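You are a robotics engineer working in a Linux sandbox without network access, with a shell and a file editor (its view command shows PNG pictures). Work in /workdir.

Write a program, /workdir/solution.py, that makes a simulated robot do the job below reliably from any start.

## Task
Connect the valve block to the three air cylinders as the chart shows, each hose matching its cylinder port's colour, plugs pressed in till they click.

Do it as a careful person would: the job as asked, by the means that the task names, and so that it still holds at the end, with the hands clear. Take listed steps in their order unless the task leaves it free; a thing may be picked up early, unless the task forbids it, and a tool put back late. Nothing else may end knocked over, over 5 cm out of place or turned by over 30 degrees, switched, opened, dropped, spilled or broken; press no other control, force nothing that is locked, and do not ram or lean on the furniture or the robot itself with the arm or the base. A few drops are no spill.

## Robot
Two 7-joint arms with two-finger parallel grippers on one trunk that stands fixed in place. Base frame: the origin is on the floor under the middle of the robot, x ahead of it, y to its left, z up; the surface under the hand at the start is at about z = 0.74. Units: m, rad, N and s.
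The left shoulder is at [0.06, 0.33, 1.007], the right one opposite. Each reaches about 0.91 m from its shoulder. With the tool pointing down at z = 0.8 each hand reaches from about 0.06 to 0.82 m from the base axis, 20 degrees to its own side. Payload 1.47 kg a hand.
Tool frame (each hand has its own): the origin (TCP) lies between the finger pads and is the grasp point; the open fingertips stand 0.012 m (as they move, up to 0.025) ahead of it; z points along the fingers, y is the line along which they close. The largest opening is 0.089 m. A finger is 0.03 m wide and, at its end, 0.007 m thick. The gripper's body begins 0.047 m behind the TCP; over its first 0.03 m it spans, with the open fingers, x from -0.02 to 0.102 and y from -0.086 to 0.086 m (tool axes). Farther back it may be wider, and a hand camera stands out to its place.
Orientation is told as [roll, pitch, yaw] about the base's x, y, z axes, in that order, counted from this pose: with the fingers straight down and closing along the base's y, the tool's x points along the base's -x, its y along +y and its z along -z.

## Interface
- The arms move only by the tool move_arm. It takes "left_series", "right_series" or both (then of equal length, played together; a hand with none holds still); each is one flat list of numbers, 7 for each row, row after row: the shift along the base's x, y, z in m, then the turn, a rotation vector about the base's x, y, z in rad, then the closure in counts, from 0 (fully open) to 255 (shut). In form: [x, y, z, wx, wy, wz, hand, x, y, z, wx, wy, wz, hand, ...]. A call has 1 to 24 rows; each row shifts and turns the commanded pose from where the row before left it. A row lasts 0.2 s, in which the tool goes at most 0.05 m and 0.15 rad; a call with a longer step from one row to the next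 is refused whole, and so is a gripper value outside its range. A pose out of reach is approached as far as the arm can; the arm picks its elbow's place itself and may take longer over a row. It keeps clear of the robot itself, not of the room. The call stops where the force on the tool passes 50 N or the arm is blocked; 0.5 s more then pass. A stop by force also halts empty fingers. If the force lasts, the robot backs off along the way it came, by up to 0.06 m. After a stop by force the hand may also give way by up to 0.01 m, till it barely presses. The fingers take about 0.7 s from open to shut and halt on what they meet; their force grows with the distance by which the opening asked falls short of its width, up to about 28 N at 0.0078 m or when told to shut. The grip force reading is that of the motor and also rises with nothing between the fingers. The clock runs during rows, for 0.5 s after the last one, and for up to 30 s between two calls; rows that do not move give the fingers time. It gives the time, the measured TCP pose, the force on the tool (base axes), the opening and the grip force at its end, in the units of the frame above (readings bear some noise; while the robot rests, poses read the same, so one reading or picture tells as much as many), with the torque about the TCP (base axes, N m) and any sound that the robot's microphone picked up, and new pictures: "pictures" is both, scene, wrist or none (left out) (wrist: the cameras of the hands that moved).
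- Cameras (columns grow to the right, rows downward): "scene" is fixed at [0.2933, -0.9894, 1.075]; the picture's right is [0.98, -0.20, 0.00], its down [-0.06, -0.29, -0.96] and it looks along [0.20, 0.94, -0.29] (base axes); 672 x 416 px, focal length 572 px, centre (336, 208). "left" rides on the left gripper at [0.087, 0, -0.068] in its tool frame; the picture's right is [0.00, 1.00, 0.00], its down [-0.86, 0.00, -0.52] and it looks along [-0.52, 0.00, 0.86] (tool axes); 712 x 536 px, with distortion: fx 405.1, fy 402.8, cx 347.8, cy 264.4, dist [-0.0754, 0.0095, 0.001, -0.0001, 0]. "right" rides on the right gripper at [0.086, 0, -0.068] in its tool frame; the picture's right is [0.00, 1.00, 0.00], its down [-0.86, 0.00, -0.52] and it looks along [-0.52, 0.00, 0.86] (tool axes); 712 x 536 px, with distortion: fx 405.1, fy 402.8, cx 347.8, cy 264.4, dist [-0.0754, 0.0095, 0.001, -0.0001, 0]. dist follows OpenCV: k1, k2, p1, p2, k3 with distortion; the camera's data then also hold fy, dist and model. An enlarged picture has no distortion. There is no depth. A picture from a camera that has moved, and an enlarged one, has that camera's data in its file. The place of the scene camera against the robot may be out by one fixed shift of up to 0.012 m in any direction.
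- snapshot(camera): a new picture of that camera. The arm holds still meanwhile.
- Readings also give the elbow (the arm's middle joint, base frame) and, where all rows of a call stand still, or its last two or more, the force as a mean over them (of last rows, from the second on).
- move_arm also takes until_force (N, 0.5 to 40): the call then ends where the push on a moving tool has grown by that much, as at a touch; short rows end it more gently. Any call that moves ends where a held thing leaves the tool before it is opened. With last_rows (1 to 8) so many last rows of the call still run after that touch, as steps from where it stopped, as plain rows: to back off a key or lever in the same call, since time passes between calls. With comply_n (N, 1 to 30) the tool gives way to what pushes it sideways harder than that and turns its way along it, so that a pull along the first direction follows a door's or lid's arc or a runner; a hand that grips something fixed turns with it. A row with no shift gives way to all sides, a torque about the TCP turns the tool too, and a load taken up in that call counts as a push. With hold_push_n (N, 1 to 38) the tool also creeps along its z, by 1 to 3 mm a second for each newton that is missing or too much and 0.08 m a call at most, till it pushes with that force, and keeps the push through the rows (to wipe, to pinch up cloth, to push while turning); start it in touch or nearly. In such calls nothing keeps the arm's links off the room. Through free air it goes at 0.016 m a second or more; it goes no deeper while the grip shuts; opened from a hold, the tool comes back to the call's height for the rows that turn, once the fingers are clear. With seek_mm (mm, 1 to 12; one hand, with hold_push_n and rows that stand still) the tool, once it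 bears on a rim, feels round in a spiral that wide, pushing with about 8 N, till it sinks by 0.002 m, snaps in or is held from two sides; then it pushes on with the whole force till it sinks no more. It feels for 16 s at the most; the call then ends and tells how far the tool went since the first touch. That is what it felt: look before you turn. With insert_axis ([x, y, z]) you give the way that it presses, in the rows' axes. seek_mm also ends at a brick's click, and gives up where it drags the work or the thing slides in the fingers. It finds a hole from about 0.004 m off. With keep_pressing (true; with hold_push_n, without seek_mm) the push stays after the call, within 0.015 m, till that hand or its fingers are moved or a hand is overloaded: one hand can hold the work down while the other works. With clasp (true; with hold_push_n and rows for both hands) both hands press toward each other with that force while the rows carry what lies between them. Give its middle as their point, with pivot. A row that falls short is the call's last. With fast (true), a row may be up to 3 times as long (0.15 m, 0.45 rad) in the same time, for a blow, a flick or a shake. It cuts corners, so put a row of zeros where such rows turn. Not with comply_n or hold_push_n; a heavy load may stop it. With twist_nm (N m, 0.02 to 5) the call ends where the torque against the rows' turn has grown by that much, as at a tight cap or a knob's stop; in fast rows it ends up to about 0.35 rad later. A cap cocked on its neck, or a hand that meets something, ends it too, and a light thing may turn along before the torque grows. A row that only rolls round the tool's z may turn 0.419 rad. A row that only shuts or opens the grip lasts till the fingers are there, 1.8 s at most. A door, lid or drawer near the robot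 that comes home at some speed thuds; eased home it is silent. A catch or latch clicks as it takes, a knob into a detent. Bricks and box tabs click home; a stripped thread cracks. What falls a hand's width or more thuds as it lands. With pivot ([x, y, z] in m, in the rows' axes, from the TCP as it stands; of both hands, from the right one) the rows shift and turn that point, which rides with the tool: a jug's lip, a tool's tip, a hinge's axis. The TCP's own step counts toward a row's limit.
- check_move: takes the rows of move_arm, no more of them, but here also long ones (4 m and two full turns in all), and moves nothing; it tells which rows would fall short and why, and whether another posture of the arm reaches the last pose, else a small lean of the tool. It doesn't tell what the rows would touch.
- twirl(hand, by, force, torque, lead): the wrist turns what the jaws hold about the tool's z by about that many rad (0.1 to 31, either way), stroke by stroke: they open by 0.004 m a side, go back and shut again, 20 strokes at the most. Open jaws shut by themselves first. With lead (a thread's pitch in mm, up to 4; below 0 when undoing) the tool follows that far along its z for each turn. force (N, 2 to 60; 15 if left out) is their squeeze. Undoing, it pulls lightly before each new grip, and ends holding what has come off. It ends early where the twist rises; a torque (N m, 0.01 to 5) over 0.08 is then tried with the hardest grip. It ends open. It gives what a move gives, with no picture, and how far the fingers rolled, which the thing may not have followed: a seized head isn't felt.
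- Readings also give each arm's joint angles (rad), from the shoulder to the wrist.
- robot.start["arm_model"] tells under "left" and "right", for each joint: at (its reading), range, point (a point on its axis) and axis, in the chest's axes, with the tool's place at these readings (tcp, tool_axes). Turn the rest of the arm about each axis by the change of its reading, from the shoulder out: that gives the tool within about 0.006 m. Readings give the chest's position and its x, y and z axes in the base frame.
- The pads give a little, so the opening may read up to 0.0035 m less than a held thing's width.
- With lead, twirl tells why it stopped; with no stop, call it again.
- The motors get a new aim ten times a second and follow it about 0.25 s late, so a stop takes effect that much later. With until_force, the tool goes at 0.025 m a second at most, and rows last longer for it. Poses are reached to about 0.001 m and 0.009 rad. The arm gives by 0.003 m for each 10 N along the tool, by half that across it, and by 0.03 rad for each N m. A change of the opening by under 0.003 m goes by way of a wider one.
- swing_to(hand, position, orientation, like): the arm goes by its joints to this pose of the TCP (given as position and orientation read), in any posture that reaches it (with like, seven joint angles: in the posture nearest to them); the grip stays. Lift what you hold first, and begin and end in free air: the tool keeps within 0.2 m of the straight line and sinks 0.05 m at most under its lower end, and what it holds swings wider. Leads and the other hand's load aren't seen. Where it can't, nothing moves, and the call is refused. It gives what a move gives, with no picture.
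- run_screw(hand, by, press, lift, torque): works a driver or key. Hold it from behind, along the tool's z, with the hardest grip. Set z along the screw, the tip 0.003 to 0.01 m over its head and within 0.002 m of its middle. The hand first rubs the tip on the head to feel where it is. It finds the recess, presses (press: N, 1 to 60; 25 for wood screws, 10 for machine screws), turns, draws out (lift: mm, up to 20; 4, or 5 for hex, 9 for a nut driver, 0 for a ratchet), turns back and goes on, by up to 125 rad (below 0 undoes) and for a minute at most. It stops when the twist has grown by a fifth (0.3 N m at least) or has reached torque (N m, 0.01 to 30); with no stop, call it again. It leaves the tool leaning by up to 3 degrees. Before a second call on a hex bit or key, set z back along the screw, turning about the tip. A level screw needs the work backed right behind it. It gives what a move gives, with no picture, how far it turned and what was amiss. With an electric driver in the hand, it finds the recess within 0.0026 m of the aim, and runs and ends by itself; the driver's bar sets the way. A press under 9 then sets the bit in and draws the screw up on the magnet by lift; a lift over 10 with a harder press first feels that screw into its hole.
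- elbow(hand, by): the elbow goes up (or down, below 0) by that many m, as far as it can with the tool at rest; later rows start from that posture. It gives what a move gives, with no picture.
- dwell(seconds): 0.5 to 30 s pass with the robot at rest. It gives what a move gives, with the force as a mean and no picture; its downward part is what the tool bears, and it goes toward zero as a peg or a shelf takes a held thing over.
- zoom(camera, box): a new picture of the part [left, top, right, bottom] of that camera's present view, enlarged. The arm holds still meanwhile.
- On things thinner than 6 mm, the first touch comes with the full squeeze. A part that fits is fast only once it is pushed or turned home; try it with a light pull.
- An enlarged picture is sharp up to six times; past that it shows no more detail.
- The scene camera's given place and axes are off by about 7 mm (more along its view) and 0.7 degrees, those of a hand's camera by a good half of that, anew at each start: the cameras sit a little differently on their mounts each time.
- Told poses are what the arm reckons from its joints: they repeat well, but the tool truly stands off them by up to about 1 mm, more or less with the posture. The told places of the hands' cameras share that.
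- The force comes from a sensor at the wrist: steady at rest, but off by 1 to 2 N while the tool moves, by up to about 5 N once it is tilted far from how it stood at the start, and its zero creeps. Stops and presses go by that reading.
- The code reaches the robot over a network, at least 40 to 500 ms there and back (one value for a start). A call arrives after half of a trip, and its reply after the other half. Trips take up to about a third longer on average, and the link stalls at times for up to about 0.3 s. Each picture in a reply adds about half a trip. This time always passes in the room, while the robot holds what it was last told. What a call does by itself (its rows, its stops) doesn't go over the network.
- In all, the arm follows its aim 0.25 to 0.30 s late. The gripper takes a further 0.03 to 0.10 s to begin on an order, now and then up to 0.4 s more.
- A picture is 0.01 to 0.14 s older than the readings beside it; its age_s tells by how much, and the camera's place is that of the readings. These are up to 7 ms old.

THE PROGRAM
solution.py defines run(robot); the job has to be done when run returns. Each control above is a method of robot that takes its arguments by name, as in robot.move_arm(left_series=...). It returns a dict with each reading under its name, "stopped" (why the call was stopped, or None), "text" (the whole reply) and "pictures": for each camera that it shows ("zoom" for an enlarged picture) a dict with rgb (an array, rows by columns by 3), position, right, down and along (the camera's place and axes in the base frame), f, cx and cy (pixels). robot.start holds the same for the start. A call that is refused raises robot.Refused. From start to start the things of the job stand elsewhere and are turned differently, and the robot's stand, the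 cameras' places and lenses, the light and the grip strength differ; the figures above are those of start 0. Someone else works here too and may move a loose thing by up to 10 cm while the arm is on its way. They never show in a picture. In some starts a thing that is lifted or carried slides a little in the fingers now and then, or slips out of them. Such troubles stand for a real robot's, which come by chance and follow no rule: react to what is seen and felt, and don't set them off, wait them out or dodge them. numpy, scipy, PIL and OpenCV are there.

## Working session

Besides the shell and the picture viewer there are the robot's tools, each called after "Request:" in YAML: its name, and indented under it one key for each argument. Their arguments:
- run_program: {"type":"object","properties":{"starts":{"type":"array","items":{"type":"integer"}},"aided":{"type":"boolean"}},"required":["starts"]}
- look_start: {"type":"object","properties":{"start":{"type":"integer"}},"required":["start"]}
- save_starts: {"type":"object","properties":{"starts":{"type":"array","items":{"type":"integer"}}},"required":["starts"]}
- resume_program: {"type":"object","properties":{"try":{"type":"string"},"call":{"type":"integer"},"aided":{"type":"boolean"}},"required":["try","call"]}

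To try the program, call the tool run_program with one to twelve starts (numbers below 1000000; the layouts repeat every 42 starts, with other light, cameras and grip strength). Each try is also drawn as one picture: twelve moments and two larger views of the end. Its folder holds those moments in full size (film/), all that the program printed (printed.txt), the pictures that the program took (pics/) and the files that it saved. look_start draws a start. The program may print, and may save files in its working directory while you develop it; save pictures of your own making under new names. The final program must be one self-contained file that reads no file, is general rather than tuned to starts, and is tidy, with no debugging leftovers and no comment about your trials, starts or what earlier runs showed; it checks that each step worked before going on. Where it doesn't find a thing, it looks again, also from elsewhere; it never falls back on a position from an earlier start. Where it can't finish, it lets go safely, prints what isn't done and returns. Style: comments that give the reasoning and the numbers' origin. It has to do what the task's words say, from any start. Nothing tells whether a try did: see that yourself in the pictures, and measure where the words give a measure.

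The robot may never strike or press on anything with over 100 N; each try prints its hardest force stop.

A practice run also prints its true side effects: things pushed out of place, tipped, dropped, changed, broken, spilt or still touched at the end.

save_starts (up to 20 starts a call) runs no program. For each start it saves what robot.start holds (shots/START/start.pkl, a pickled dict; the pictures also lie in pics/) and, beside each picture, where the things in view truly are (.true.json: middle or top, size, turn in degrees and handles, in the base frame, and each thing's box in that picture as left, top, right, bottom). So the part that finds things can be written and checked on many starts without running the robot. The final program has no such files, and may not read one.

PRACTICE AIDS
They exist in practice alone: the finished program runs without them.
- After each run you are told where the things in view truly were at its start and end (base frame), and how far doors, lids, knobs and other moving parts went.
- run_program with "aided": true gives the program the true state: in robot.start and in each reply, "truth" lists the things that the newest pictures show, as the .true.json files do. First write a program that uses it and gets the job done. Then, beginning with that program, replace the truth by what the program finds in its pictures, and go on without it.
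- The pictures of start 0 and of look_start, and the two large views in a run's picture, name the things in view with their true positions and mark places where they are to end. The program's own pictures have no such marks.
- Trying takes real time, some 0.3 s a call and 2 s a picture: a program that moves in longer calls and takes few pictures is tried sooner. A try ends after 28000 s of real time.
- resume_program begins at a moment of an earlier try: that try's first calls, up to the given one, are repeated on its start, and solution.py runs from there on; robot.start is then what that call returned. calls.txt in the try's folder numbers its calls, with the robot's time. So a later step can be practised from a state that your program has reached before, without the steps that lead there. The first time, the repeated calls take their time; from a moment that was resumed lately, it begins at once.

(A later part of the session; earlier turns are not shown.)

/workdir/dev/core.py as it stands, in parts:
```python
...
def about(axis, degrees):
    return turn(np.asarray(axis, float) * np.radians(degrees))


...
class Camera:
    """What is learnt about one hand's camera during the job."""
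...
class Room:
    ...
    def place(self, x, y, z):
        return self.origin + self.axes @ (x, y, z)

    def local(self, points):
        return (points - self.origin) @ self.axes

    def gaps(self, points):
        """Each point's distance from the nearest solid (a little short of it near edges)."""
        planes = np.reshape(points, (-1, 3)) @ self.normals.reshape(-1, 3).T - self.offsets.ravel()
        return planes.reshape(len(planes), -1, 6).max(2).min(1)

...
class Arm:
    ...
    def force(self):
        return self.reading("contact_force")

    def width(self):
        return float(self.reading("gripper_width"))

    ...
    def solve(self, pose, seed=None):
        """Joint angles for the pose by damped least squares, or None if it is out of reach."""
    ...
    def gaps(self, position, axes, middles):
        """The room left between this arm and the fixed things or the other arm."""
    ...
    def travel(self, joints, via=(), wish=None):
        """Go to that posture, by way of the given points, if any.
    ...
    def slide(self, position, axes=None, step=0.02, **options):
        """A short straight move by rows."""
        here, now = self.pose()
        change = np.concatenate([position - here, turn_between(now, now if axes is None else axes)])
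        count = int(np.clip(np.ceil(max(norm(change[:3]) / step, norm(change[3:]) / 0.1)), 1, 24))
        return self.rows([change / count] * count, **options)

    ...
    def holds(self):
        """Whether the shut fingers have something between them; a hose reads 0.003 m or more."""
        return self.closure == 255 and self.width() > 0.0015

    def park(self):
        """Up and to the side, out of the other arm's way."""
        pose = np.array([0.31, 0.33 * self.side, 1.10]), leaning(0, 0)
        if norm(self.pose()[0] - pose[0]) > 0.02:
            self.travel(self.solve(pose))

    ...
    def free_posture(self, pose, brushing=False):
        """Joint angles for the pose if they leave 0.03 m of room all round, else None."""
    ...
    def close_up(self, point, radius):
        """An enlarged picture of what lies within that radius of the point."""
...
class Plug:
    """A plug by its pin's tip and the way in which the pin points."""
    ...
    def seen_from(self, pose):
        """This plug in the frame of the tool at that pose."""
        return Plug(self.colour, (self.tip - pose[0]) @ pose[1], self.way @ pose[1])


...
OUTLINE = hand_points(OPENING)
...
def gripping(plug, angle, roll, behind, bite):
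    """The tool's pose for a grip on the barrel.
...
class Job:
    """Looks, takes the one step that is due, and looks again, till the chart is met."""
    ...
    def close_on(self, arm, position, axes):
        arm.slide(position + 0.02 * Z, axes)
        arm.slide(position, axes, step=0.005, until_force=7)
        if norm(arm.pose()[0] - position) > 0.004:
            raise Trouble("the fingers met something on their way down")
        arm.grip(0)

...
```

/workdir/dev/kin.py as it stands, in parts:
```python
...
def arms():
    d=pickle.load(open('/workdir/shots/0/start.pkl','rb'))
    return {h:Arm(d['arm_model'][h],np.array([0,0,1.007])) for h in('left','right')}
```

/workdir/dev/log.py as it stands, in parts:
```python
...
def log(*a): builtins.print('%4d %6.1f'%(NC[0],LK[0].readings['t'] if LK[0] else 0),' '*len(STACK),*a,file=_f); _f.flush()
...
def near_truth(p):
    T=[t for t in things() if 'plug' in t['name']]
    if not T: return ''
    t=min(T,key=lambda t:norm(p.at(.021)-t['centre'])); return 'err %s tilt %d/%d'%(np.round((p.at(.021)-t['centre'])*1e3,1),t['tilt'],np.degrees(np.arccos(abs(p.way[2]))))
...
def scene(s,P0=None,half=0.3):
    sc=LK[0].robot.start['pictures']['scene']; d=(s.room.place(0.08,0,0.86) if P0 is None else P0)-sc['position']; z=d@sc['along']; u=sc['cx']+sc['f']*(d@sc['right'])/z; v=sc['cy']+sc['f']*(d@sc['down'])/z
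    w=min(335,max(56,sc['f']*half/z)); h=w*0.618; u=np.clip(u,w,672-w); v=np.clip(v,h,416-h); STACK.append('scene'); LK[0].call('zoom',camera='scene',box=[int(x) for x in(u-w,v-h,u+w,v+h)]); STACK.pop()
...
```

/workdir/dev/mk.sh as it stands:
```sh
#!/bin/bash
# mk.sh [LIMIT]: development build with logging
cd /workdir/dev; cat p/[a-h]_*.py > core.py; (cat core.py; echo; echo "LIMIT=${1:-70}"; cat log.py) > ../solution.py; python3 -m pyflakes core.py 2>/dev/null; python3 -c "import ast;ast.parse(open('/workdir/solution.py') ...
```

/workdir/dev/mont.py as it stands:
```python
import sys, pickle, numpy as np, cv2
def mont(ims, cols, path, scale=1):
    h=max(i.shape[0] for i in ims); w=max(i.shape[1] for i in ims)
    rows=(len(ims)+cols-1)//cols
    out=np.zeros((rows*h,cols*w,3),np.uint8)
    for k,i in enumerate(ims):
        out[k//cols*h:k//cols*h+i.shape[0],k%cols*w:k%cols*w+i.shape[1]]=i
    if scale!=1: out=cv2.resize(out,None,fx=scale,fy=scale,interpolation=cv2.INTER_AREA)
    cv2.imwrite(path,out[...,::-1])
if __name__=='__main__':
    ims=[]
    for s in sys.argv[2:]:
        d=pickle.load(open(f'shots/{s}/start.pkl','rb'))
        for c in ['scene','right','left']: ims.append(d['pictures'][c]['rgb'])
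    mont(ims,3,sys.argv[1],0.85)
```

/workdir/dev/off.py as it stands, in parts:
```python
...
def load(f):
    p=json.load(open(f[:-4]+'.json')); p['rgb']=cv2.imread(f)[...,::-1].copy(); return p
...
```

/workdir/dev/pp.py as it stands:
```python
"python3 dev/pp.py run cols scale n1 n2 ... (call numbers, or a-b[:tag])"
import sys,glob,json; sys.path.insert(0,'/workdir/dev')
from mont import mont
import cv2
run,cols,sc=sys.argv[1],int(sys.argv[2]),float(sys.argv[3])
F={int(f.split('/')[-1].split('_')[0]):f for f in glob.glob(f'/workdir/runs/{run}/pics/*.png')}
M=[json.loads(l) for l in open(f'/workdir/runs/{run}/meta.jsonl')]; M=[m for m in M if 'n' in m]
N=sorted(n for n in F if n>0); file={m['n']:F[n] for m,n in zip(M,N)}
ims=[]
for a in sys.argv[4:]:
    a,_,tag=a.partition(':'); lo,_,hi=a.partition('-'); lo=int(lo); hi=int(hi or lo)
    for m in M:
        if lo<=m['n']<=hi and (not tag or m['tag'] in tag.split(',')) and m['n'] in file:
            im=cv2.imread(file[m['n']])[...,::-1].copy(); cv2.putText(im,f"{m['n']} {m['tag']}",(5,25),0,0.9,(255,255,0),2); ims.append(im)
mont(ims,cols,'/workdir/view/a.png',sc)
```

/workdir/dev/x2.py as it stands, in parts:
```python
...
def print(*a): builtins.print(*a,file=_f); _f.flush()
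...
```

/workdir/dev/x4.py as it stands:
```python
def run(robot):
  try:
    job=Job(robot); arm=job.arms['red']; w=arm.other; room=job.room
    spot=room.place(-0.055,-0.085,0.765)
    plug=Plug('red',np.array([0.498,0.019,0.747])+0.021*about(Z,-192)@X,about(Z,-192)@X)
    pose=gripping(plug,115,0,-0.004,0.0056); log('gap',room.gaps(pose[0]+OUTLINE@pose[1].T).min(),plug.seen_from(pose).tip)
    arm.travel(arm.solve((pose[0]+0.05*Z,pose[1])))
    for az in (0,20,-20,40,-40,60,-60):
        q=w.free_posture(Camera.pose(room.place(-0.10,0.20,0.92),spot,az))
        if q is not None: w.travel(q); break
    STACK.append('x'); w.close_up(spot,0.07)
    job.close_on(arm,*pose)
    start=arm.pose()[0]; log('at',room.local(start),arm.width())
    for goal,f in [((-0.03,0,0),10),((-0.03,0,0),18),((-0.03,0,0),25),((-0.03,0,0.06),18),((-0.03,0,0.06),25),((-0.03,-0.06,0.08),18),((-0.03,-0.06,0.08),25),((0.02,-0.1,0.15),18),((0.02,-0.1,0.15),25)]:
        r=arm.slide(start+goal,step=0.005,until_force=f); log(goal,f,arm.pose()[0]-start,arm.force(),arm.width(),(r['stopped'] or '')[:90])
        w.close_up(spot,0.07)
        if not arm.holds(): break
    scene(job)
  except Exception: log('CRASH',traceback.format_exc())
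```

View /workdir/view/a.png

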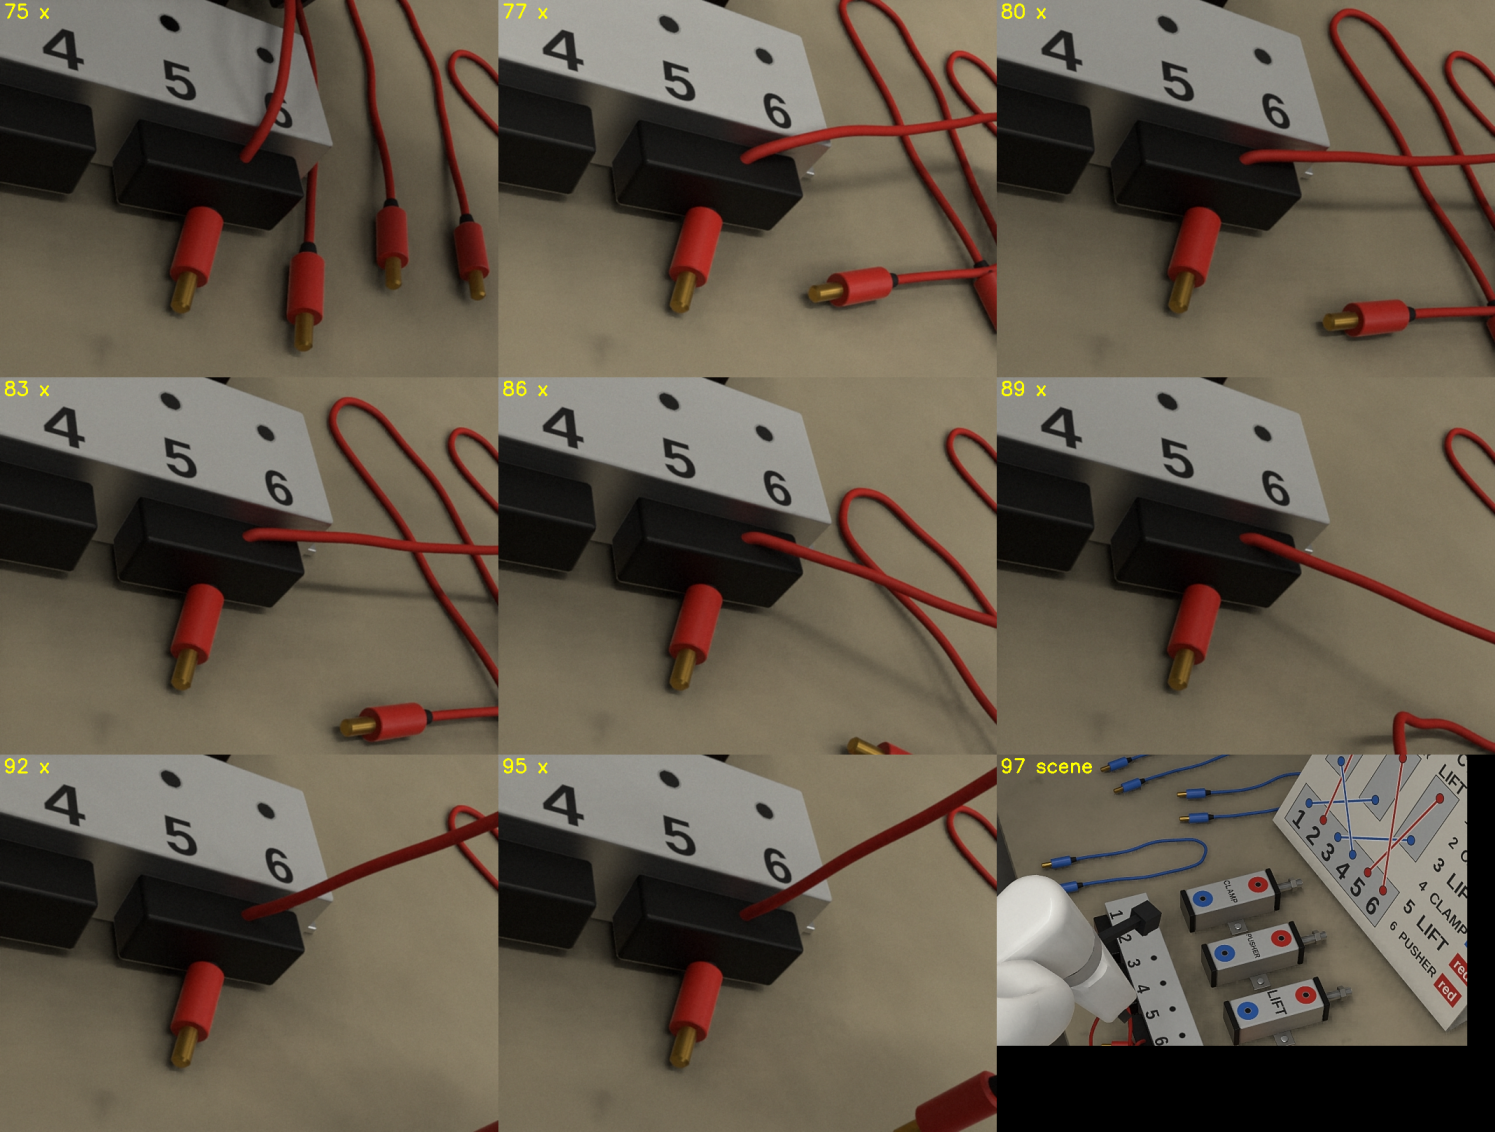

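```bash
cd /workdir/dev; sed -i 's/^    arm.travel(arm.solve/    w.park(); arm.travel(arm.solve/' x4.py; python3 rs.py 027_start13 67 5 x4.py
```

```text
1962 core.py
{}
```

Request:
resume_program:
  try: "027_start13"
  call: 67
  aided: true

```text
start 13: the program ran to its end; ended at 118 s after 12 calls; force stops 0; side effects: air hose red0 a is still touched; picture: runs/030_start13/film.png
truly, at the start (base frame, m): blue air hose middle [0.623, 0.306, 0.743]; blue hose plug middle [0.498, 0.337, 0.747], turned -93.0 degrees; blue hose plug middle [0.496, 0.29, 0.747], turned -93.0 degrees; red air hose middle [0.602, -0.032, 0.769]; red hose plug middle [0.498, 0.019, 0.747], turned -102.0 degrees; red hose plug middle [0.486, -0.029, 0.747], turned -106.0 degrees; blue air hose middle [0.84, 0.368, 0.743]; blue hose plug middle [0.72, 0.403, 0.747], turned -103.0 degrees; blue hose plug middle [0.71, 0.358, 0.747], turned -103.0 degrees; blue air hose middle [0.755, 0.487, 0.743]; blue hose plug middle [0.627, 0.491, 0.747], turned -81.0 degrees; blue hose plug middle [0.634, 0.445, 0.747], turned -81.0 degrees; red air hose middle [0.645, -0.141, 0.743]; red hose plug middle [0.521, -0.088, 0.747], turned -107.0 degrees; red hose plug middle [0.522, -0.142, 0.747], turned -104.0 degrees; red air hose middle [0.617, -0.257, 0.743]
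truly, at the end (base frame, m): blue air hose middle [0.623, 0.306, 0.743]; blue hose plug middle [0.498, 0.337, 0.747], turned -93.0 degrees; blue hose plug middle [0.496, 0.29, 0.747], turned -93.0 degrees; red air hose middle [0.602, -0.031, 0.77]; red hose plug middle [0.498, 0.019, 0.747], turned -103.0 degrees; red hose plug middle [0.486, -0.029, 0.747], turned -106.0 degrees; blue air hose middle [0.84, 0.368, 0.743]; blue hose plug middle [0.72, 0.403, 0.747], turned -103.0 degrees; blue hose plug middle [0.71, 0.358, 0.747], turned -103.0 degrees; blue air hose middle [0.755, 0.487, 0.743]; blue hose plug middle [0.627, 0.491, 0.747], turned -81.0 degrees; blue hose plug middle [0.634, 0.445, 0.747], turned -81.0 degrees; red air hose middle [0.645, -0.141, 0.743]; red hose plug middle [0.521, -0.088, 0.747], turned -107.0 degrees; red hose plug middle [0.522, -0.142, 0.747], turned -104.0 degrees; red air hose middle [0.617, -0.257, 0.743]
```

```bash
cd /workdir/dev; grep -v STOP /workdir/runs/030_start13/log.txt | cut -c1-200; python3 pp.py 030_start13 4 0.5 0-999
```

```text
  67  102.6   furnish [0.5780356506200489, 0.0967420655248696, 0.0014096632006424643] [0.2448 0.2265 0.743 ]
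  67  102.6   [('red', ('valve', 1), ('red', 0)), ('blue', ('valve', 2), ('blue', 2)), ('red', ('valve', 5), ('red', 1)), ('blue', ('valve', 0), ('blue', 1)), ('red', ('red', 2), ('valve', 4)), ('blue
  67  102.6   gap 0.001395841887309901 [-0.0217 -0.      0.0157]
  74  114.8      shut w 0.0141 F [-1.1  0.1  1.6]
  74  114.8    at [-0.0882 -0.0765  0.7707] 0.0141
  75  116.2    (-0.03, 0, 0) 10 [-0.0027 -0.0022  0.0005] [ 2.5 -0.4  0.1] 0.0141 stopped in row 4 (right hand): the force on the tool changed by as much as was asked; the 
  77  118.0    (-0.03, 0, 0) 18 [-0.0237  0.0051 -0.0001] [0.4 0.9 1. ] 0.0 stopped in row 6 (right hand): the held thing left the tool; the commanded pose is now the
```

```bash
cd /workdir/dev; cat > x4.py <<'E'
def run(robot):
  try:
    job=Job(robot); arm=job.arms['red']; w=arm.other; room=job.room
    spot=room.place(-0.055,-0.085,0.765)
    plug=Plug('red',np.array([0.498,0.019,0.747])+0.021*about(Z,-192)@X,about(Z,-192)@X)
    pose=gripping(plug,115,0,0.001,0.0056); log('gap',room.gaps(pose[0]+OUTLINE@pose[1].T).min(),plug.seen_from(pose).tip)
    w.park(); arm.travel(arm.solve((pose[0]+0.05*Z,pose[1])))
    for az in (0,20,-20,40,-40,60,-60):
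        q=w.free_posture(Camera.pose(room.place(-0.10,0.20,0.92),spot,az))
        if q is not None: w.travel(q); break
    STACK.append('x'); w.close_up(spot,0.07)
    job.close_on(arm,*pose)
    start=arm.pose()[0]; log('at',room.local(start),arm.width())
    for goal,f in [((0,-0.05,0),10),((0,-0.05,0),18),((0,-0.05,0),26),((0,-0.05,0),35),((0,0.03,0),18),((0,0.03,0),30),((0,-0.05,0),35)]:
        r=arm.slide(start+goal,step=0.005,until_force=f); log(goal,f,arm.pose()[0]-start,arm.force(),arm.width(),(r['stopped'] or '')[:90],near_truth(plug))
        w.close_up(spot,0.07)
        if not arm.holds(): break
    scene(job)
  except Exception: log('CRASH',traceback.format_exc())
E
python3 rs.py 027_start13 67 5 x4.py; python3 - <<'E'
import json,glob,numpy as np
for s in range(42):
    T=[]
    for f in glob.glob(f'/workdir/shots/{s}/**/*.true.json',recursive=True):
        t=json.load(open(f)); T+=t['things'] if isinstance(t,dict) else t
    names=set(t['name'] for t in T)
    if s==0: print(names,T[0])
    H={tuple(np.round(t['centre'],3)) for t in T if 'air hose' in t['name'] and t['centre'][2]>0.746}
    if H: print(s,H)
E
```

```text
1962 core.py
{}
{'red hose plug', 'blue hose plug', 'blue air hose', 'red air hose'} {'name': 'blue air hose', 'centre': [0.583, 0.226, 0.743], 'corners': [[0.484, 0.249, 0.747], [0.484, 0.202, 0.747], [0.661, 0.209, 0.742], [0.665, 0.243, 0.742]], 'top_z': 0.747, 'box': [307, 189, 382, 199]}
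3 {(np.float64(0.688), np.float64(-0.346), np.float64(0.748))}
4 {(np.float64(0.627), np.float64(0.366), np.float64(0.749)), (np.float64(0.564), np.float64(-0.216), np.float64(0.748))}
7 {(np.float64(0.525), np.float64(0.075), np.float64(0.782))}
13 {(np.float64(0.602), np.float64(-0.032), np.float64(0.769))}
22 {(np.float64(0.752), np.float64(0.363), np.float64(0.764))}
23 {(np.float64(0.524), np.float64(-0.265), np.float64(0.747)), (np.float64(0.685), np.float64(0.375), np.float64(0.747))}
24 {(np.float64(0.407), np.float64(0.027), np.float64(0.77))}
27 {(np.float64(0.506), np.float64(-0.222), np.float64(0.748))}
32 {(np.float64(0.602), np.float64(0.173), np.float64(0.748))}
33 {(np.float64(0.493), np.float64(-0.265), np.float64(0.748))}
34 {(np.float64(0.751), np.float64(-0.385), np.float64(0.773))}
```

Request:
resume_program:
  try: "027_start13"
  call: 67
  aided: true

```text
start 13: the program ran to its end; ended at 113 s after 6 calls; force stops 0; side effects: none; picture: runs/031_start13/film.png
truly, at the start (base frame, m): blue air hose middle [0.623, 0.306, 0.743]; blue hose plug middle [0.498, 0.337, 0.747], turned -93.0 degrees; blue hose plug middle [0.496, 0.29, 0.747], turned -93.0 degrees; red air hose middle [0.602, -0.032, 0.769]; red hose plug middle [0.498, 0.019, 0.747], turned -102.0 degrees; red hose plug middle [0.486, -0.029, 0.747], turned -106.0 degrees; blue air hose middle [0.84, 0.368, 0.743]; blue hose plug middle [0.72, 0.403, 0.747], turned -103.0 degrees; blue hose plug middle [0.71, 0.358, 0.747], turned -103.0 degrees; blue air hose middle [0.755, 0.487, 0.743]; blue hose plug middle [0.627, 0.491, 0.747], turned -81.0 degrees; blue hose plug middle [0.634, 0.445, 0.747], turned -81.0 degrees; red air hose middle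 [0.645, -0.141, 0.743]; red hose plug middle [0.521, -0.088, 0.747], turned -107.0 degrees; red hose plug middle [0.522, -0.142, 0.747], turned -104.0 degrees; red air hose middle [0.617, -0.257, 0.743]
truly, at the end (base frame, m): blue air hose middle [0.623, 0.306, 0.743]; blue hose plug middle [0.498, 0.337, 0.747], turned -93.0 degrees; blue hose plug middle [0.496, 0.29, 0.747], turned -93.0 degrees; red air hose middle [0.602, -0.032, 0.769]; red hose plug middle [0.498, 0.019, 0.747], turned -102.0 degrees; red hose plug middle [0.486, -0.029, 0.747], turned -106.0 degrees; blue air hose middle [0.84, 0.368, 0.743]; blue hose plug middle [0.72, 0.403, 0.747], turned -103.0 degrees; blue hose plug middle [0.71, 0.358, 0.747], turned -103.0 degrees; blue air hose middle [0.755, 0.487, 0.743]; blue hose plug middle [0.627, 0.491, 0.747], turned -81.0 degrees; blue hose plug middle [0.634, 0.445, 0.747], turned -81.0 degrees; red air hose middle [0.645, -0.141, 0.743]; red hose plug middle [0.521, -0.088, 0.747], turned -107.0 degrees; red hose plug middle [0.522, -0.142, 0.747], turned -104.0 degrees; red air hose middle [0.617, -0.257, 0.743]
```

```bash
cd /workdir/dev; grep -v STOP /workdir/runs/031_start13/log.txt | cut -c1-240; python3 pp.py 031_start13 4 0.5 0-999
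```

```text
  67  102.6   furnish [0.5780356506200489, 0.0967420655248696, 0.0014096632006424643] [0.2448 0.2265 0.743 ]
  67  102.6   [('red', ('valve', 1), ('red', 0)), ('blue', ('valve', 2), ('blue', 2)), ('red', ('valve', 5), ('red', 1)), ('blue', ('valve', 0), ('blue', 1)), ('red', ('red', 2), ('valve', 4)), ('blue', ('blue', 0), ('valve', 3))]
  67  102.6   gap -0.002760920753661189 [-0.0262  0.      0.0136]
  73  113.3    CRASH Traceback (most recent call last):
  File "solution.py", line 2123, in run
    job.close_on(arm,*pose)
    ~~~~~~~~~~~~^^^^^^^^^^^
  File "solution.py", line 2004, in g
    try: r=f(s,*a,**k)
           ~^^^^^^^^^^
  File "solution.py", line 1636, in close_on
    raise Trouble("the fingers met something on their way down")
<run_path>.Trouble: the fingers met something on their way down
```

```bash
cd /workdir/dev; sed -i 's/gripping(plug,115,0,0.001,0.0056)/gripping(plug,115,0,-0.0035,0.0056)/' x4.py; python3 rs.py 027_start13 67 5 x4.py
```

```text
1962 core.py
{}
```

Request:
resume_program:
  try: "027_start13"
  call: 67
  aided: true

```text
start 13: the program ran to its end; ended at 117 s after 10 calls; force stops 0; side effects: air hose red0 a is still touched; picture: runs/032_start13/film.png
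truly, at the start (base frame, m): blue air hose middle [0.623, 0.306, 0.743]; blue hose plug middle [0.498, 0.337, 0.747], turned -93.0 degrees; blue hose plug middle [0.496, 0.29, 0.747], turned -93.0 degrees; red air hose middle [0.602, -0.032, 0.769]; red hose plug middle [0.498, 0.019, 0.747], turned -102.0 degrees; red hose plug middle [0.486, -0.029, 0.747], turned -106.0 degrees; blue air hose middle [0.84, 0.368, 0.743]; blue hose plug middle [0.72, 0.403, 0.747], turned -103.0 degrees; blue hose plug middle [0.71, 0.358, 0.747], turned -103.0 degrees; blue air hose middle [0.755, 0.487, 0.743]; blue hose plug middle [0.627, 0.491, 0.747], turned -81.0 degrees; blue hose plug middle [0.634, 0.445, 0.747], turned -81.0 degrees; red air hose middle [0.645, -0.141, 0.743]; red hose plug middle [0.521, -0.088, 0.747], turned -107.0 degrees; red hose plug middle [0.522, -0.142, 0.747], turned -104.0 degrees; red air hose middle [0.617, -0.257, 0.743]
truly, at the end (base frame, m): blue air hose middle [0.623, 0.306, 0.743]; blue hose plug middle [0.498, 0.337, 0.747], turned -93.0 degrees; blue hose plug middle [0.496, 0.29, 0.747], turned -93.0 degrees; red air hose middle [0.602, -0.031, 0.77]; red hose plug middle [0.496, 0.007, 0.748], turned -86.0 degrees; red hose plug middle [0.486, -0.029, 0.747], turned -106.0 degrees; blue air hose middle [0.84, 0.368, 0.743]; blue hose plug middle [0.72, 0.403, 0.747], turned -103.0 degrees; blue hose plug middle [0.71, 0.358, 0.747], turned -103.0 degrees; blue air hose middle [0.755, 0.487, 0.743]; blue hose plug middle [0.627, 0.491, 0.747], turned -81.0 degrees; blue hose plug middle [0.634, 0.445, 0.747], turned -81.0 degrees; red air hose middle [0.645, -0.141, 0.743]; red hose plug middle [0.521, -0.088, 0.747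], turned -107.0 degrees; red hose plug middle [0.522, -0.142, 0.747], turned -104.0 degrees; red air hose middle [0.617, -0.257, 0.743]
```

```bash
cd /workdir/dev; grep -v STOP /workdir/runs/032_start13/log.txt | tail -n +3 | cut -c1-240; python3 pp.py 032_start13 4 0.5 0-999
```

```text
  67  102.6   gap 0.001395841887309901 [-0.0221  0.      0.0155]
  74  114.3      shut w 0.0141 F [ 0.5 -0.8  1.4]
  74  114.3    at [-0.0879 -0.0771  0.7702] 0.0141
  75  116.4    (0, -0.05, 0) 10 [-0.0017 -0.0122  0.0103] [ 0.5  2.2 13.6] 0.0 stopped in row 7 (right hand): the force on the tool changed by as much as was asked; the  err [ 1. 12. -1.] tilt 83/90
```

```bash
cd /workdir/dev; cat > x4.py <<'E'
def run(robot):
  try:
    job=Job(robot); arm=job.arms['red']; w=arm.other; room=job.room
    spot=room.place(-0.055,-0.10,0.765)
    for az in (0,20,-20,40,-40):
        q=w.free_posture(Camera.pose(room.place(-0.22,0.05,0.95),spot,az))
        if q is not None: w.travel(q); break
    STACK.append('x'); w.close_up(spot,0.07)
    arm.slide(arm.pose()[0]+0.06*Z,until_force=6)
    start=arm.pose()[0]; log('at',room.local(start),arm.width())
    for goal,f in [((-0.045,-0.33,0.88),8),((-0.045,-0.36,0.89),20),((-0.045,-0.36,0.89),27),((-0.045,-0.36,0.89),33),((-0.045,-0.38,0.9),40),((-0.045,-0.40,0.9),40)]:
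        r=arm.slide(room.place(*goal),step=0.01,until_force=f); log(goal,f,room.local(arm.pose()[0]),arm.force(),arm.width(),(r['stopped'] or '')[:80])
        w.close_up(spot,0.07)
        if not r['stopped']: break
    scene(job)
  except Exception: log('CRASH',traceback.format_exc())
E
python3 rs.py 027_start13 73 5 x4.py
```

```text
1962 core.py
{}
```

Request:
resume_program:
  try: "027_start13"
  call: 73
  aided: true

```text
start 13: the program ran to its end; ended at 148 s after 16 calls; force stops 1, the hardest at 53 N; side effects: air hose red0 is still touched; picture: runs/033_start13/film.png
truly, at the start (base frame, m): blue air hose middle [0.623, 0.306, 0.743]; blue hose plug middle [0.498, 0.337, 0.747], turned -93.0 degrees; blue hose plug middle [0.496, 0.29, 0.747], turned -93.0 degrees; red air hose middle [0.602, -0.032, 0.769]; red hose plug middle [0.498, 0.019, 0.747], turned -102.0 degrees; red hose plug middle [0.486, -0.029, 0.747], turned -106.0 degrees; blue air hose middle [0.84, 0.368, 0.743]; blue hose plug middle [0.72, 0.403, 0.747], turned -103.0 degrees; blue hose plug middle [0.71, 0.358, 0.747], turned -103.0 degrees; blue air hose middle [0.755, 0.487, 0.743]; blue hose plug middle [0.627, 0.491, 0.747], turned -81.0 degrees; blue hose plug middle [0.634, 0.445, 0.747], turned -81.0 degrees; red air hose middle [0.645, -0.141, 0.743]; red hose plug middle [0.521, -0.088, 0.747], turned -107.0 degrees; red hose plug middle [0.522, -0.142, 0.747], turned -104.0 degrees; red air hose middle [0.617, -0.257, 0.743]
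truly, at the end (base frame, m): blue air hose middle [0.623, 0.306, 0.743]; blue hose plug middle [0.498, 0.337, 0.747], turned -93.0 degrees; blue hose plug middle [0.496, 0.29, 0.747], turned -93.0 degrees; red air hose middle [0.506, -0.127, 0.803]; red hose plug middle [0.498, 0.019, 0.747], turned -103.0 degrees; red hose plug middle [0.456, -0.106, 0.748], turned -178.0 degrees; blue air hose middle [0.84, 0.368, 0.743]; blue hose plug middle [0.72, 0.403, 0.747], turned -103.0 degrees; blue hose plug middle [0.71, 0.358, 0.747], turned -103.0 degrees; blue air hose middle [0.755, 0.487, 0.743]; blue hose plug middle [0.627, 0.491, 0.747], turned -81.0 degrees; blue hose plug middle [0.634, 0.445, 0.747], turned -81.0 degrees; red air hose middle [0.645, -0.141, 0.743]; red hose plug middle [0.521, -0.088, 0.747], turned -107.0 degrees; red hose plug middle [0.522, -0.142, 0.747], turned -104.0 degrees; red air hose middle [0.617, -0.257, 0.743]
```

```bash
cd /workdir/dev; tail -n +3 /workdir/runs/033_start13/log.txt | grep -v "STOP.*\[\] " | cut -c1-200; python3 pp.py 033_start13 4 0.5 0-999
```

```text
  76  128.1    at [ 0.0854 -0.1537  0.8377] 0.0035
  77  135.5    (-0.045, -0.33, 0.88) 8 [-0.0112 -0.2736  0.8635] [-0.4  3.2 -1.6] 0.0035 stopped in row 18 (right hand): the force on the tool changed by as much as was 
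  79  137.7    (-0.045, -0.36, 0.89) 20 [-0.0266 -0.2814  0.8629] [-0.3  4.6 -2. ] 0.0035 stopped in row 4 (right hand): the force on the tool changed by as much as was a
  81  140.0    (-0.045, -0.36, 0.89) 27 [-0.0403 -0.2856  0.8629] [ 0.1  4.9 -2.3] 0.0035 stopped in row 4 (right hand): the force on the tool changed by as much as was a
  83  142.3    (-0.045, -0.36, 0.89) 33 [-0.0506 -0.289   0.8626] [ 0.5  6.  -2.6] 0.0032 stopped in row 4 (right hand): the force on the tool changed by as much as was a
  85  144.9    (-0.045, -0.38, 0.9) 40 [-0.0588 -0.2911  0.8637] [ 0.6  8.1 -3.5] 0.0035 stopped in row 5 (right hand): the force on the tool changed by as much as was a
  87  147.3    (-0.045, -0.4, 0.9) 40 [-0.0642 -0.293   0.862 ] [ 0.9  8.2 -3.5] 0.0035 stopped in row 4 (right hand): the force on the tool passed its limit at 53 N (t
```

View /workdir/view/a.png

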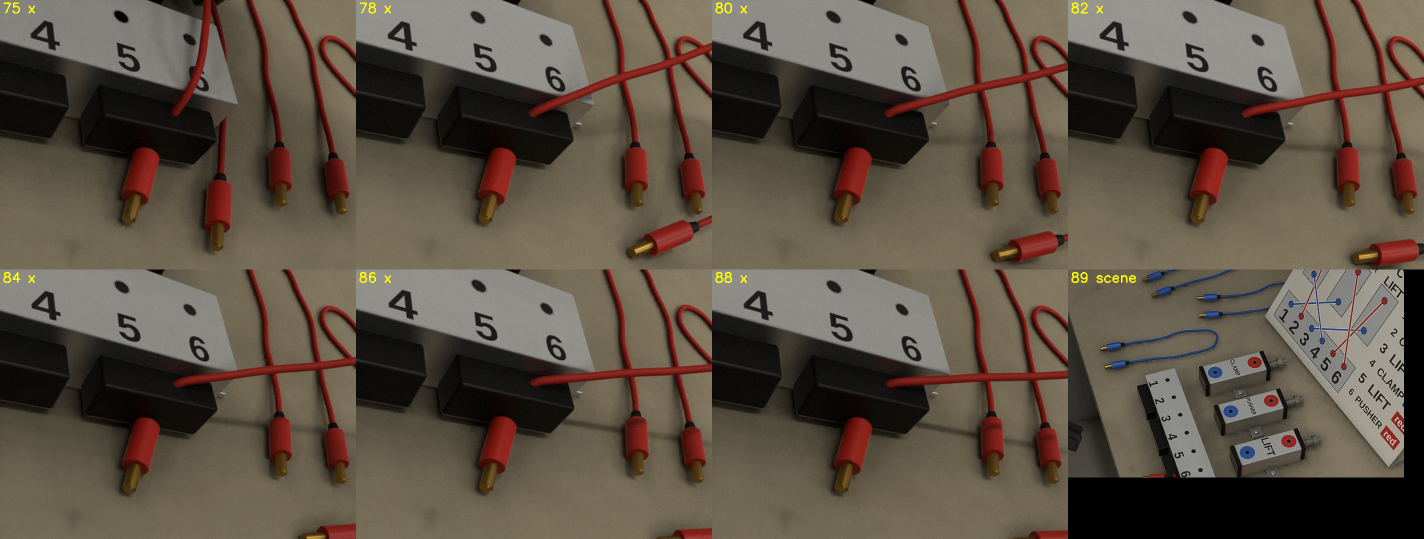

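```bash
cd /workdir/runs; for r in 027_start{10,22,31,8,13}; do grep -B7 "did not close on the barrel" $r/log.txt | grep -e take_plug -e refit -e "shut w" -e STOP | cut -c1-150 | sed -e "s/, array.*//" -e "s/  */ /g"; echo; done
```

```text
 209 488.0 take_plug ('left', '< [0.664 0.298 0.747] [ 0.79 0.61 -0. ] 1.19>', 'angle 56'
 213 511.5 refit [ 0.1 -2.3 -3.3] 1.36 1.39 err [-2. -5.2 0.6] tilt 90/79
 216 518.0 shut w 0.0 F [-0.8 0.3 4.2]

 212 533.2 take_plug ('left', '< [0.643 0.296 0.769] [-0. -0.13 -0.99] 1.32>', 'angle 56'
 217 561.1 refit [ 0.7 -0.7 0.7] 1.39 0.98 err [0. 1. 2.2] tilt 0/3
 220 567.9 shut w 0.0 F [-0.3 0.4 0.5]
 448 1204.0 take_plug ('left', '< [0.715 0.464 0.751] [ 0.52 0.81 -0.27] 1.01>', 'angle 56'
 452 1227.6 refit [-0.2 -0.5 -0.4] 1.01 0.79 err [-0.7 1. 1.8] tilt 75/70
 455 1234.2 shut w 0.0 F [1.2 0.3 5.6]

 218 548.0 take_plug ('left', '< [0.5 0.096 0.757] [ 0.51 0.68 -0.53] 1.28>', 'angle 56'
 223 577.0 refit [-2.7 -1.3 0. ] 1.39 0.83 err [-2. -1.1 5.1] tilt 74/56
 226 583.3 shut w 0.0 F [ 0.5 -0.4 0.2]
 448 1191.5 take_plug ('left', '< [0.627 0.118 0.769] [-0.01 0.08 -1. ] 1.24>', 'angle 56'
 453 1219.6 refit [0.9 1.6 0.3] 1.15 0.76 err [6.6 7.2 4.7] tilt 37/4
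 456 1226.3 shut w 0.0 F [ 0.5 0. -0.3]
 731 1998.4 take_plug ('left', '< [0.64 0.121 0.75 ] [ 0.26 0.94 -0.23] 1.21>', 'angle 62'
 736 2029.5 refit [-0.4 -0.8 -0.3] 1.29 1.2 err [-0.6 0.3 2.7] tilt 90/70
 739 2036.0 shut w 0.0 F [0.1 0.1 5.6]

 269 656.2 take_plug ('left', '< [0.716 0.296 0.754] [ 0.6 0.69 -0.41] 1.62>', 'angle 56'
 274 683.0 refit [ 1. -0.1 0. ] 1.38 0.76 err [-2.3 -1. 4.4] tilt 89/65
 277 689.0 shut w 0.0 F [-0.8 -0.1 1.2]
 300 745.7 take_plug ('left', '< [0.721 0.298 0.752] [ 0.7 0.64 -0.32] 1.53>', 'angle 56'
 303 762.8 refit [0.1 0.6 0. ] 1.42 1.04 err [0.6 0.6 2.4] tilt 90/71
 306 768.6 shut w 0.0 F [-1. 0.1 0.9]
 355 894.0 take_plug ('left', '< [0.724 0.296 0.757] [ 0.62 0.6 -0.5 ] 1.53>', 'angle 56'
 359 917.7 refit [ 0.2 1.3 -0.2] 1.36 0.72 err [-1.9 -0.5 6.1] tilt 90/59
 362 923.3 shut w 0.0 F [-1.1 0.8 0.2]
 610 1599.4 take_plug ('left', '< [0.704 0.481 0.752] [ 0.05 0.94 -0.32] 1.04>', 'angle 56'
 614 1623.2 refit [-0.3 0.1 -0.1] 0.99 0.87 err [-1.3 -0.1 3. ] tilt 88/69
 617 1629.2 shut w 0.0 F [-2. -0.6 0.6]
 855 2227.3 take_plug ('left', '< [0.705 0.477 0.752] [-0.15 0.94 -0.31] 0.94>', 'angle 62'
 857 2244.6 refit [-0.9 0.7 0.9] 0.94 0.71 err [-1.1 -0.4 1.6] tilt 90/77
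 860 2250.8 shut w 0.0 F [-2.8 -1.9 3.5]
 874 2275.9 take_plug ('left', '< [0.707 0.479 0.752] [-0.07 0.95 -0.31] 1.08>', 'angle 56'
 878 2302.4 refit [-3.5 1.8 3.4] 0.95 0.28 err [-0.4 0.9 0.1] tilt 90/88
 881 2308.7 shut w 0.0 F [-2.6 -2.8 3.5]

 287 653.5 take_plug ('left', '< [0.681 0.312 0.77 ] [-0. -0.03 -1. ] 1.32>', 'angle 56'
 292 693.0 refit [ 1.6 -2.8 0.1] 1.41 0.95 err [ -0.3 -10.4 14.3] tilt 75/9
 295 699.8 shut w 0.0 F [ 1.8 -0.8 -0.1]
 920 2357.9 take_plug ('left', '< [0.67 0.41 0.752] [ 0.1 0.95 -0.31] 0.93>', 'angle 56'
 923 2379.7 refit [-0.7 0.8 0.1] 0.93 0.77 err [-1.1 0.7 2.7] tilt 89/71
 926 2384.7 shut w 0.0 F [ 1.4 -1.6 4.3]
```

```bash
cd /workdir/dev; cat p/b_view.py; sed -n 1,175p p/f_plugs.py
```

```text
# ---------------------------------------------------------------- pictures

class View:
    """A hand camera's picture, freed of distortion, with maps of its colours."""

    def __init__(self, picture, camera, tool_axes, screws, hands):
        self.camera, self.tool_axes, self.screws, self.hands = camera, tool_axes, screws, hands
        self.fields, self.screen = {}, None
        self.told = (np.array(picture["position"], float),
                     np.array([picture["right"], picture["down"], picture["along"]], float).T)
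        self.lens = np.array([[picture["f"], 0, picture["cx"]],
                              [0, picture.get("fy", picture["f"]), picture["cy"]], [0, 0, 1.0]])
        self.f = picture["f"]
        rgb = np.ascontiguousarray(picture["rgb"])
        if picture.get("dist") is not None:
            rgb = cv2.undistort(rgb, self.lens, np.array(picture["dist"], float))
        self.aim()
        self.paint(cv2.GaussianBlur(rgb.astype(np.float32), (0, 0), 0.6))

    def aim(self):
        """Correct the camera's told place by what is known of its errors."""
        shift, spin, zeros, rise = np.split(self.camera.error, [3, 6, 13])
        mounted = (self.told[0] + self.tool_axes @ shift + rise * Z,
                   turn(self.tool_axes @ spin) @ self.told[1])
        self.position, self.axes = corrected(mounted, self.screws, zeros)
        self.matrix = self.lens @ self.axes.T

    def paint(self, rgb):
        """Maps that are about 1 on a colour, 0.5 on its edge and 0 on the table.

        They use the logarithms of red and blue over green, less those of the table, which
        cancels brightness and colour cast. Red lies near (1.2, 0), blue near (-0.7, 0.75),
        brass near (0.15, -0.9) and white near (-0.1, 0.2)."""
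        logs = np.log(rgb + 6)
        red, blue = logs[..., 0] - logs[..., 1], logs[..., 2] - logs[..., 1]
        if self.camera.cast is None:        # a camera's first picture shows mostly table
            self.camera.cast = np.median(red[:300]), np.median(blue[:300])
        red, blue = red - self.camera.cast[0], blue - self.camera.cast[1]
        self.light = rgb.max(2)
        maps = {"red": np.minimum(red / 0.8, 1.5 + blue / 0.7),
                "blue": np.minimum((blue - red) / 1.16, blue / 0.6),
                "brass": np.minimum(-blue / 0.66, 1.7 - red / 0.4)}
        maps["dark"] = 1.6 - 2.2 * self.light / (0.7 * np.median(self.light))
        self.maps = {name: np.clip(m, 0, 1).astype(np.float32) for name, m in maps.items()}

    def project(self, points):
        """Pixels (column, row) of points in the base frame, and their depths."""
        seen = (points - self.position) @ self.matrix.T
        depth = np.maximum(seen[..., 2], 1e-3)
        return seen[..., :2] / depth[..., None], depth

    def rays(self, pixels):
        pixels = np.asarray(pixels, float)
        ones = np.ones(pixels.shape[:-1] + (1,))
        return unit(np.concatenate([pixels, ones], -1) @ np.linalg.inv(self.matrix).T)

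    def at_height(self, pixels, z):
        rays = self.rays(pixels)
        return self.position + rays * ((z - self.position[2]) / rays[..., 2])[..., None]

    def sample(self, image, points, outside=0.0):
        pixels = self.project(points)[0]
        return ndimage.map_coordinates(image, [pixels[..., 1], pixels[..., 0]], order=1,
                                       cval=outside)

    def shade(self, room):
        """Note, for every second pixel, the depth at which a fixed thing or a hand is met."""
        rows, columns = self.light.shape
        rays = self.rays(np.indices((columns // 2 + 1, rows // 2 + 1)).T * 2)
        self.screen = room.reach(self.position, rays, self.hands) * (rays @ self.axes[:, 2])
        return self

    def overlook(self, colour):
        """From now on what has that colour counts as hiding all else."""
        mask = self.maps[colour][::2, ::2] > 0.5
        self.screen[:mask.shape[0], :mask.shape[1]][mask] = 0
        return self

    def inside(self, name, points):
        """How deep (m) the points appear inside that colour: below 0 outside, NaN if hidden."""
        if name not in self.fields:         # at twice the resolution, for fractions of a pixel
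            mask = (cv2.resize(self.maps[name], None, fx=2, fy=2) > 0.5).astype(np.uint8)
            inner, outer = (cv2.distanceTransform(m, cv2.DIST_L2, 5) for m in (mask, 1 - mask))
            self.fields[name] = np.where(mask, inner - 0.5, 0.5 - np.minimum(outer, 1e4)) / 2
        pixels, depth = self.project(points)
        framed = np.clip(pixels, 4, np.array(self.light.shape[::-1]) - 5)
        column, row = np.moveaxis((2 * framed + 1).astype(int), -1, 0)
        seen = (framed == pixels).all(-1) & (depth < self.screen[row // 4, column // 4] + 0.004)
        return np.where(seen, self.fields[name][row, column] * depth / self.f, np.nan)

    def flat(self, image, corner, column_step, row_step, size):
        """The image as it lies on a plane, given by a corner and the steps of one pixel."""
        warp = self.matrix @ np.array([column_step, row_step, corner - self.position]).T
        return cv2.warpPerspective(image, warp, size, flags=cv2.INTER_LINEAR | cv2.WARP_INVERSE_MAP)


class Camera:
    """What is learnt about one hand's camera during the job."""

    PLACE = np.array([0.087, 0, -0.068])    # in the tool frame, from the task
    SLANT = 31.0                            # degrees between its view and the tool's z
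    LIFT = 11.0                             # aim this far above the middle, clear of the fingers

    def __init__(self):
        # Its mount's shift and turn in the tool's axes, the zeros of the arm's seven joints, and
        # an error in height that the camera's told place has and the tool's has not.
        self.error, self.cast = np.zeros(14), None

    @classmethod
    def pose(cls, eye, target, azimuth):
        """The tool's pose that shows the target from the eye, picture's top toward the azimuth."""
        along = unit(target - eye)
        tilt = turn(unit(np.cross(-Z, along)) * np.arccos(-along[2]))
        axes = tilt @ leaning(azimuth, cls.SLANT - cls.LIFT)
        return eye - axes @ cls.PLACE, axes

    @classmethod
    def slopes(cls, pose, points):
        """How far to the right and down the points lie per m of depth, and their depths."""
        x, y, z = (((points - pose[0]) @ pose[1] - cls.PLACE) @ about(Y, -cls.SLANT)).T
        z = np.maximum(z, 0.02)
        return y / z, -x / z, z

    @classmethod
    def shows(cls, pose, points):
        """Whether the points lie in the picture and outside the wedge that the fingers fill."""
        right, down, _ = cls.slopes(pose, points)
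        return (np.abs(right) < 0.78) & (np.abs(down) < 0.58) & (
            (down < 0.05) | (np.abs(right) > 0.23 + 0.8 * down))


# ---------------------------------------------------------------- plugs

class Plug:
    """A plug by its pin's tip and the way in which the pin points."""

    LENGTH = PIN_L + BARREL_L + SLEEVE_L
    MIDDLE = PIN_L + BARREL_L / 2

    def __init__(self, colour, tip, way, port=None):
        self.colour, self.tip, self.way = colour, np.array(tip, float), unit(way)
        self.port, self.misfit = port, 0.0

    def at(self, behind):
        """The point or points on its axis that far behind the tip."""
        return self.tip - np.multiply.outer(behind, self.way)

    def middle(self):
        return self.at(self.MIDDLE)

    def spheres(self):
        behind = np.array([.003, .009, .018, .025, .032, .038, .046])
        return np.column_stack([self.at(behind), [PIN_R] * 2 + [BARREL_R] * 4 + [.004]])

    def overlaps(self, other):
        """Whether the two stand deeper in each other than errors of reading explain."""
        mine, its = self.spheres(), other.spheres()
        return (mine[:, 3:] + its[:, 3] - norm(mine[:, None, :3] - its[:, :3])).max() > 0.003

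    def carried(self, pose):
        """This plug, given in the tool frame, in the base frame."""
        return Plug(self.colour, pose[0] + pose[1] @ self.tip, pose[1] @ self.way)

    def seen_from(self, pose):
        """This plug in the frame of the tool at that pose."""
        return Plug(self.colour, (self.tip - pose[0]) @ pose[1], self.way @ pose[1])


# Points on a plug's outline as (behind the tip, sideways, toward the bulge of the end's ellipse),
# in mm. The rims are taken 40 degrees round, where neither the pin nor the sleeve covers them.
PIN_SIDE = [(0.3, 0, -3.2)] + [(behind, 3.5, 0) for behind in (1.5, 5, 8.5, 12)]
BARREL_SIDE = [(14.3, 5.2, -4.4), (41.7, 5.2, 4.4)] + [(behind, 7, 0) for behind in range(16, 41, 6)]
PIN_OUTLINE, BARREL_OUTLINE = (np.concatenate([side, np.multiply(side, (1, -1, 1))]) / 1000
                               for side in (PIN_SIDE, BARREL_SIDE))


def plug_misfit(views, colour, tips, ways):
    """For many trial plugs, how badly each view's colours follow their outlines.

    One row for each view: about 0.5 for a true plug, NaN where the view shows too little."""
    misfits = []
    for view in views:
        sight = tips - Plug.MIDDLE * ways - view.position
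        cos = np.sum(ways * unit(sight), 1)[:, None]        # above 0 when seen from behind
        sideways = unit(np.cross(ways, sight))
        frame = np.stack([-ways, sideways, np.sign(cos) * np.cross(sideways, ways)], 1)
        pin = view.inside("brass", tips[:, None] + PIN_OUTLINE @ frame)
        pin[(PIN_L - PIN_OUTLINE[:, 0]) * np.sqrt(1 - cos ** 2) < 0.007 * cos] = np.nan
        barrel = view.inside(colour, tips[:, None] + BARREL_OUTLINE @ frame)
        core = np.minimum(view.inside(colour, tips - Plug.MIDDLE * ways) - 0.005, 0)
        core[np.abs(cos[:, 0]) > 0.8] = np.nan              # pin or sleeve stand before it
        # An edge is read to 0.6 pixels and the plug's sizes are good to 0.35 mm.
        noise = np.hypot(0.6 * norm(sight) / view.f, 0.00035)[:, None]
        off = np.clip(np.column_stack([pin, barrel, core]) / noise, -12, 12)
        # Colour beyond the outline counts little, since a neighbour may be the reason.
        cost = np.minimum(np.log1p(off ** 2), np.where(off > 0, 2, 9))
        known = np.isfinite(off)
        cost = np.where(known, cost, 0.8).mean(1)
        misfits.append(np.where(known.sum(1) >= 7, cost, np.nan))
    return np.array(misfits)


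def mean_misfit(misfits, unseen):
    """The mean over the views; one more, imagined view keeps what few views show from winning."""
    return (np.nansum(misfits, 0) + unseen) / (np.isfinite(misfits).sum(0) + 1)


def fit_plug(views, guess, penalty, spread=0.002, swing=0.1, rounds=14):
    """The plug near the guess that suits the views best, by drawing ever closer trials."""
    chance = np.random.default_rng(0)
    trials = np.append(guess.middle(), guess.way) + chance.normal(0, [spread] * 3 + [swing] * 3,
                                                                  (500, 6))
    for count in range(rounds):
        trials[:, 3:] = ways = unit(trials[:, 3:])
        tips = trials[:, :3] + Plug.MIDDLE * ways
        misfit = mean_misfit(plug_misfit(views, guess.colour, tips, ways), 2.0)
        best = np.argsort(misfit + penalty(tips, ways))[:25]
        plug = Plug(guess.colour, tips[best[0]], ways[best[0]], guess.port)
        plug.misfit = misfit[best[0]]
        # Differences among the best trials give steps that suit the shape of the valley.
        elite = trials[best]
        first, second, third = chance.integers(25, size=(3, 175))
        steps = 0.7 * (elite[second] - elite[third])
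        steps += chance.normal(0, [0.0005] * 3 + [0.02] * 3, (175, 6)) * 0.85 ** count
        trials = np.vstack([elite, elite[first // 3] + steps])
    return plug


def sinking(room):
    """A penalty for trial plugs that stand inside the fixed things."""
    def penalty(tips, ways):
        return sum(100 * np.maximum(radius - room.gaps(tips - behind * ways), 0)
                   for behind, radius in ((.002, PIN_R), (.018, BARREL_R), (.040, BARREL_R)))
    return penalty


def levelled(plug):
    """The plug exactly level on the table if it is within the reading's error of that."""
    heights = plug.at(np.array([PIN_L, PIN_L + BARREL_L]))[:, 2] - TABLE - BARREL_R
    if np.abs(heights).max() < 0.002:
        middle, plug.way = plug.middle(), unit(plug.way * (1, 1, 0))
        plug.tip = np.append(middle[:2], TABLE + BARREL_R) + Plug.MIDDLE * plug.way
    return plug


def standing(room, colour, key, rise=0.0):
    """A plug in that port, so far short of home."""
    return Plug(colour, room.ports[key] + (rise - PIN_L) * Z, -Z, key)


def rise_in_port(views, room, colour, key):
    """How far short of home the views put the plug in that port, and how badly that fits."""
    rises = np.arange(-0.001, 0.012, 0.0005)
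    tips = standing(room, colour, key).tip + np.outer(rises, Z)
    misfit = mean_misfit(plug_misfit(views, colour, tips, 0 * tips - Z), 2.0)
    return rises[misfit.argmin()], misfit.min()


def pin_seen(view, plug):
    """Whether the view shows brass where the plug's pin is, and whether it ought to."""
    brass = view.inside("brass", plug.at(np.array([.002, .006, .010])))
    from_behind = plug.way @ unit(plug.tip - view.position) > 0.85
    return (brass > 0).any(), np.isfinite(brass[1]) and not from_behind


def find_plugs(views, room, colour, seated):
    """The loose plugs of that colour: thick patches on which the views agree, with a brass pin."""
    spots = [np.zeros((0, 3))]
    for view in views:
        mask = (view.maps[colour] > 0.5).astype(np.uint8)
        thickness = cv2.distanceTransform(mask, cv2.DIST_L2, 5)
        peaks = np.argwhere((thickness >= cv2.dilate(thickness, np.ones((5, 5)))) & (thickness > 3.2))
        peaks = peaks[np.unique(peaks // 5, axis=0, return_index=True)[1], ::-1]
        points = view.at_height(peaks[:, None], np.arange(TABLE - 0.02, TABLE + 0.26, 0.002))
        spots.append(points.reshape(-1, 3))
    spots = np.concatenate(spots)
    spots = spots[(np.abs(room.local(spots)[:, :2] - (0.15, 0)) < (0.4, 0.64)).all(1)]  # this table
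    lack = np.clip(6.5 - 1000 * np.array([view.inside(colour, spots) for view in views]), 0, 5)
    score = mean_misfit(lack, 3.5)
    spots = spots[np.argsort(score)[:(score < 2.8).sum()]]
    spots = spots[room.gaps(spots) > 0.003]
    for plug in seated:
        spots = spots[norm(spots - plug.middle()) > 0.016]
    plugs = []
    for _ in range(30):
        if not len(spots):
            break
        plug = fit_plug(views, Plug(colour, spots[0] + Plug.MIDDLE * Z, Z), sinking(room), 0.002, 50, 7)
        if plug.misfit < 2.5:
            plug = fit_plug(views, plug, sinking(room))
        taken = norm(spots - spots[0]) < 0.007
        shown, due = np.sum([pin_seen(view, plug) for view in views], 0)
        # A plug that stands on its pin between the cylinders shows that pin to hardly any view;
        # then three views have to agree on the barrel.
        barrel = sum(view.inside(colour, plug.middle()) > 0.003 for view in views)
        if plug.misfit < (1.7 if shown >= 2 else 1.3 if shown >= due // 2 and barrel >= 3 else 0):
            plugs.append(plug)
            taken |= norm(spots[:, None] - plug.spheres()[2:6, :3]).min(1) < 0.011
        spots = spots[~taken]
    distinct = []
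    for plug in sorted(plugs, key=lambda plug: plug.misfit):
        if not any(plug.overlaps(other) for other in seated + distinct):
            distinct.append(levelled(plug))
    return distinct
```

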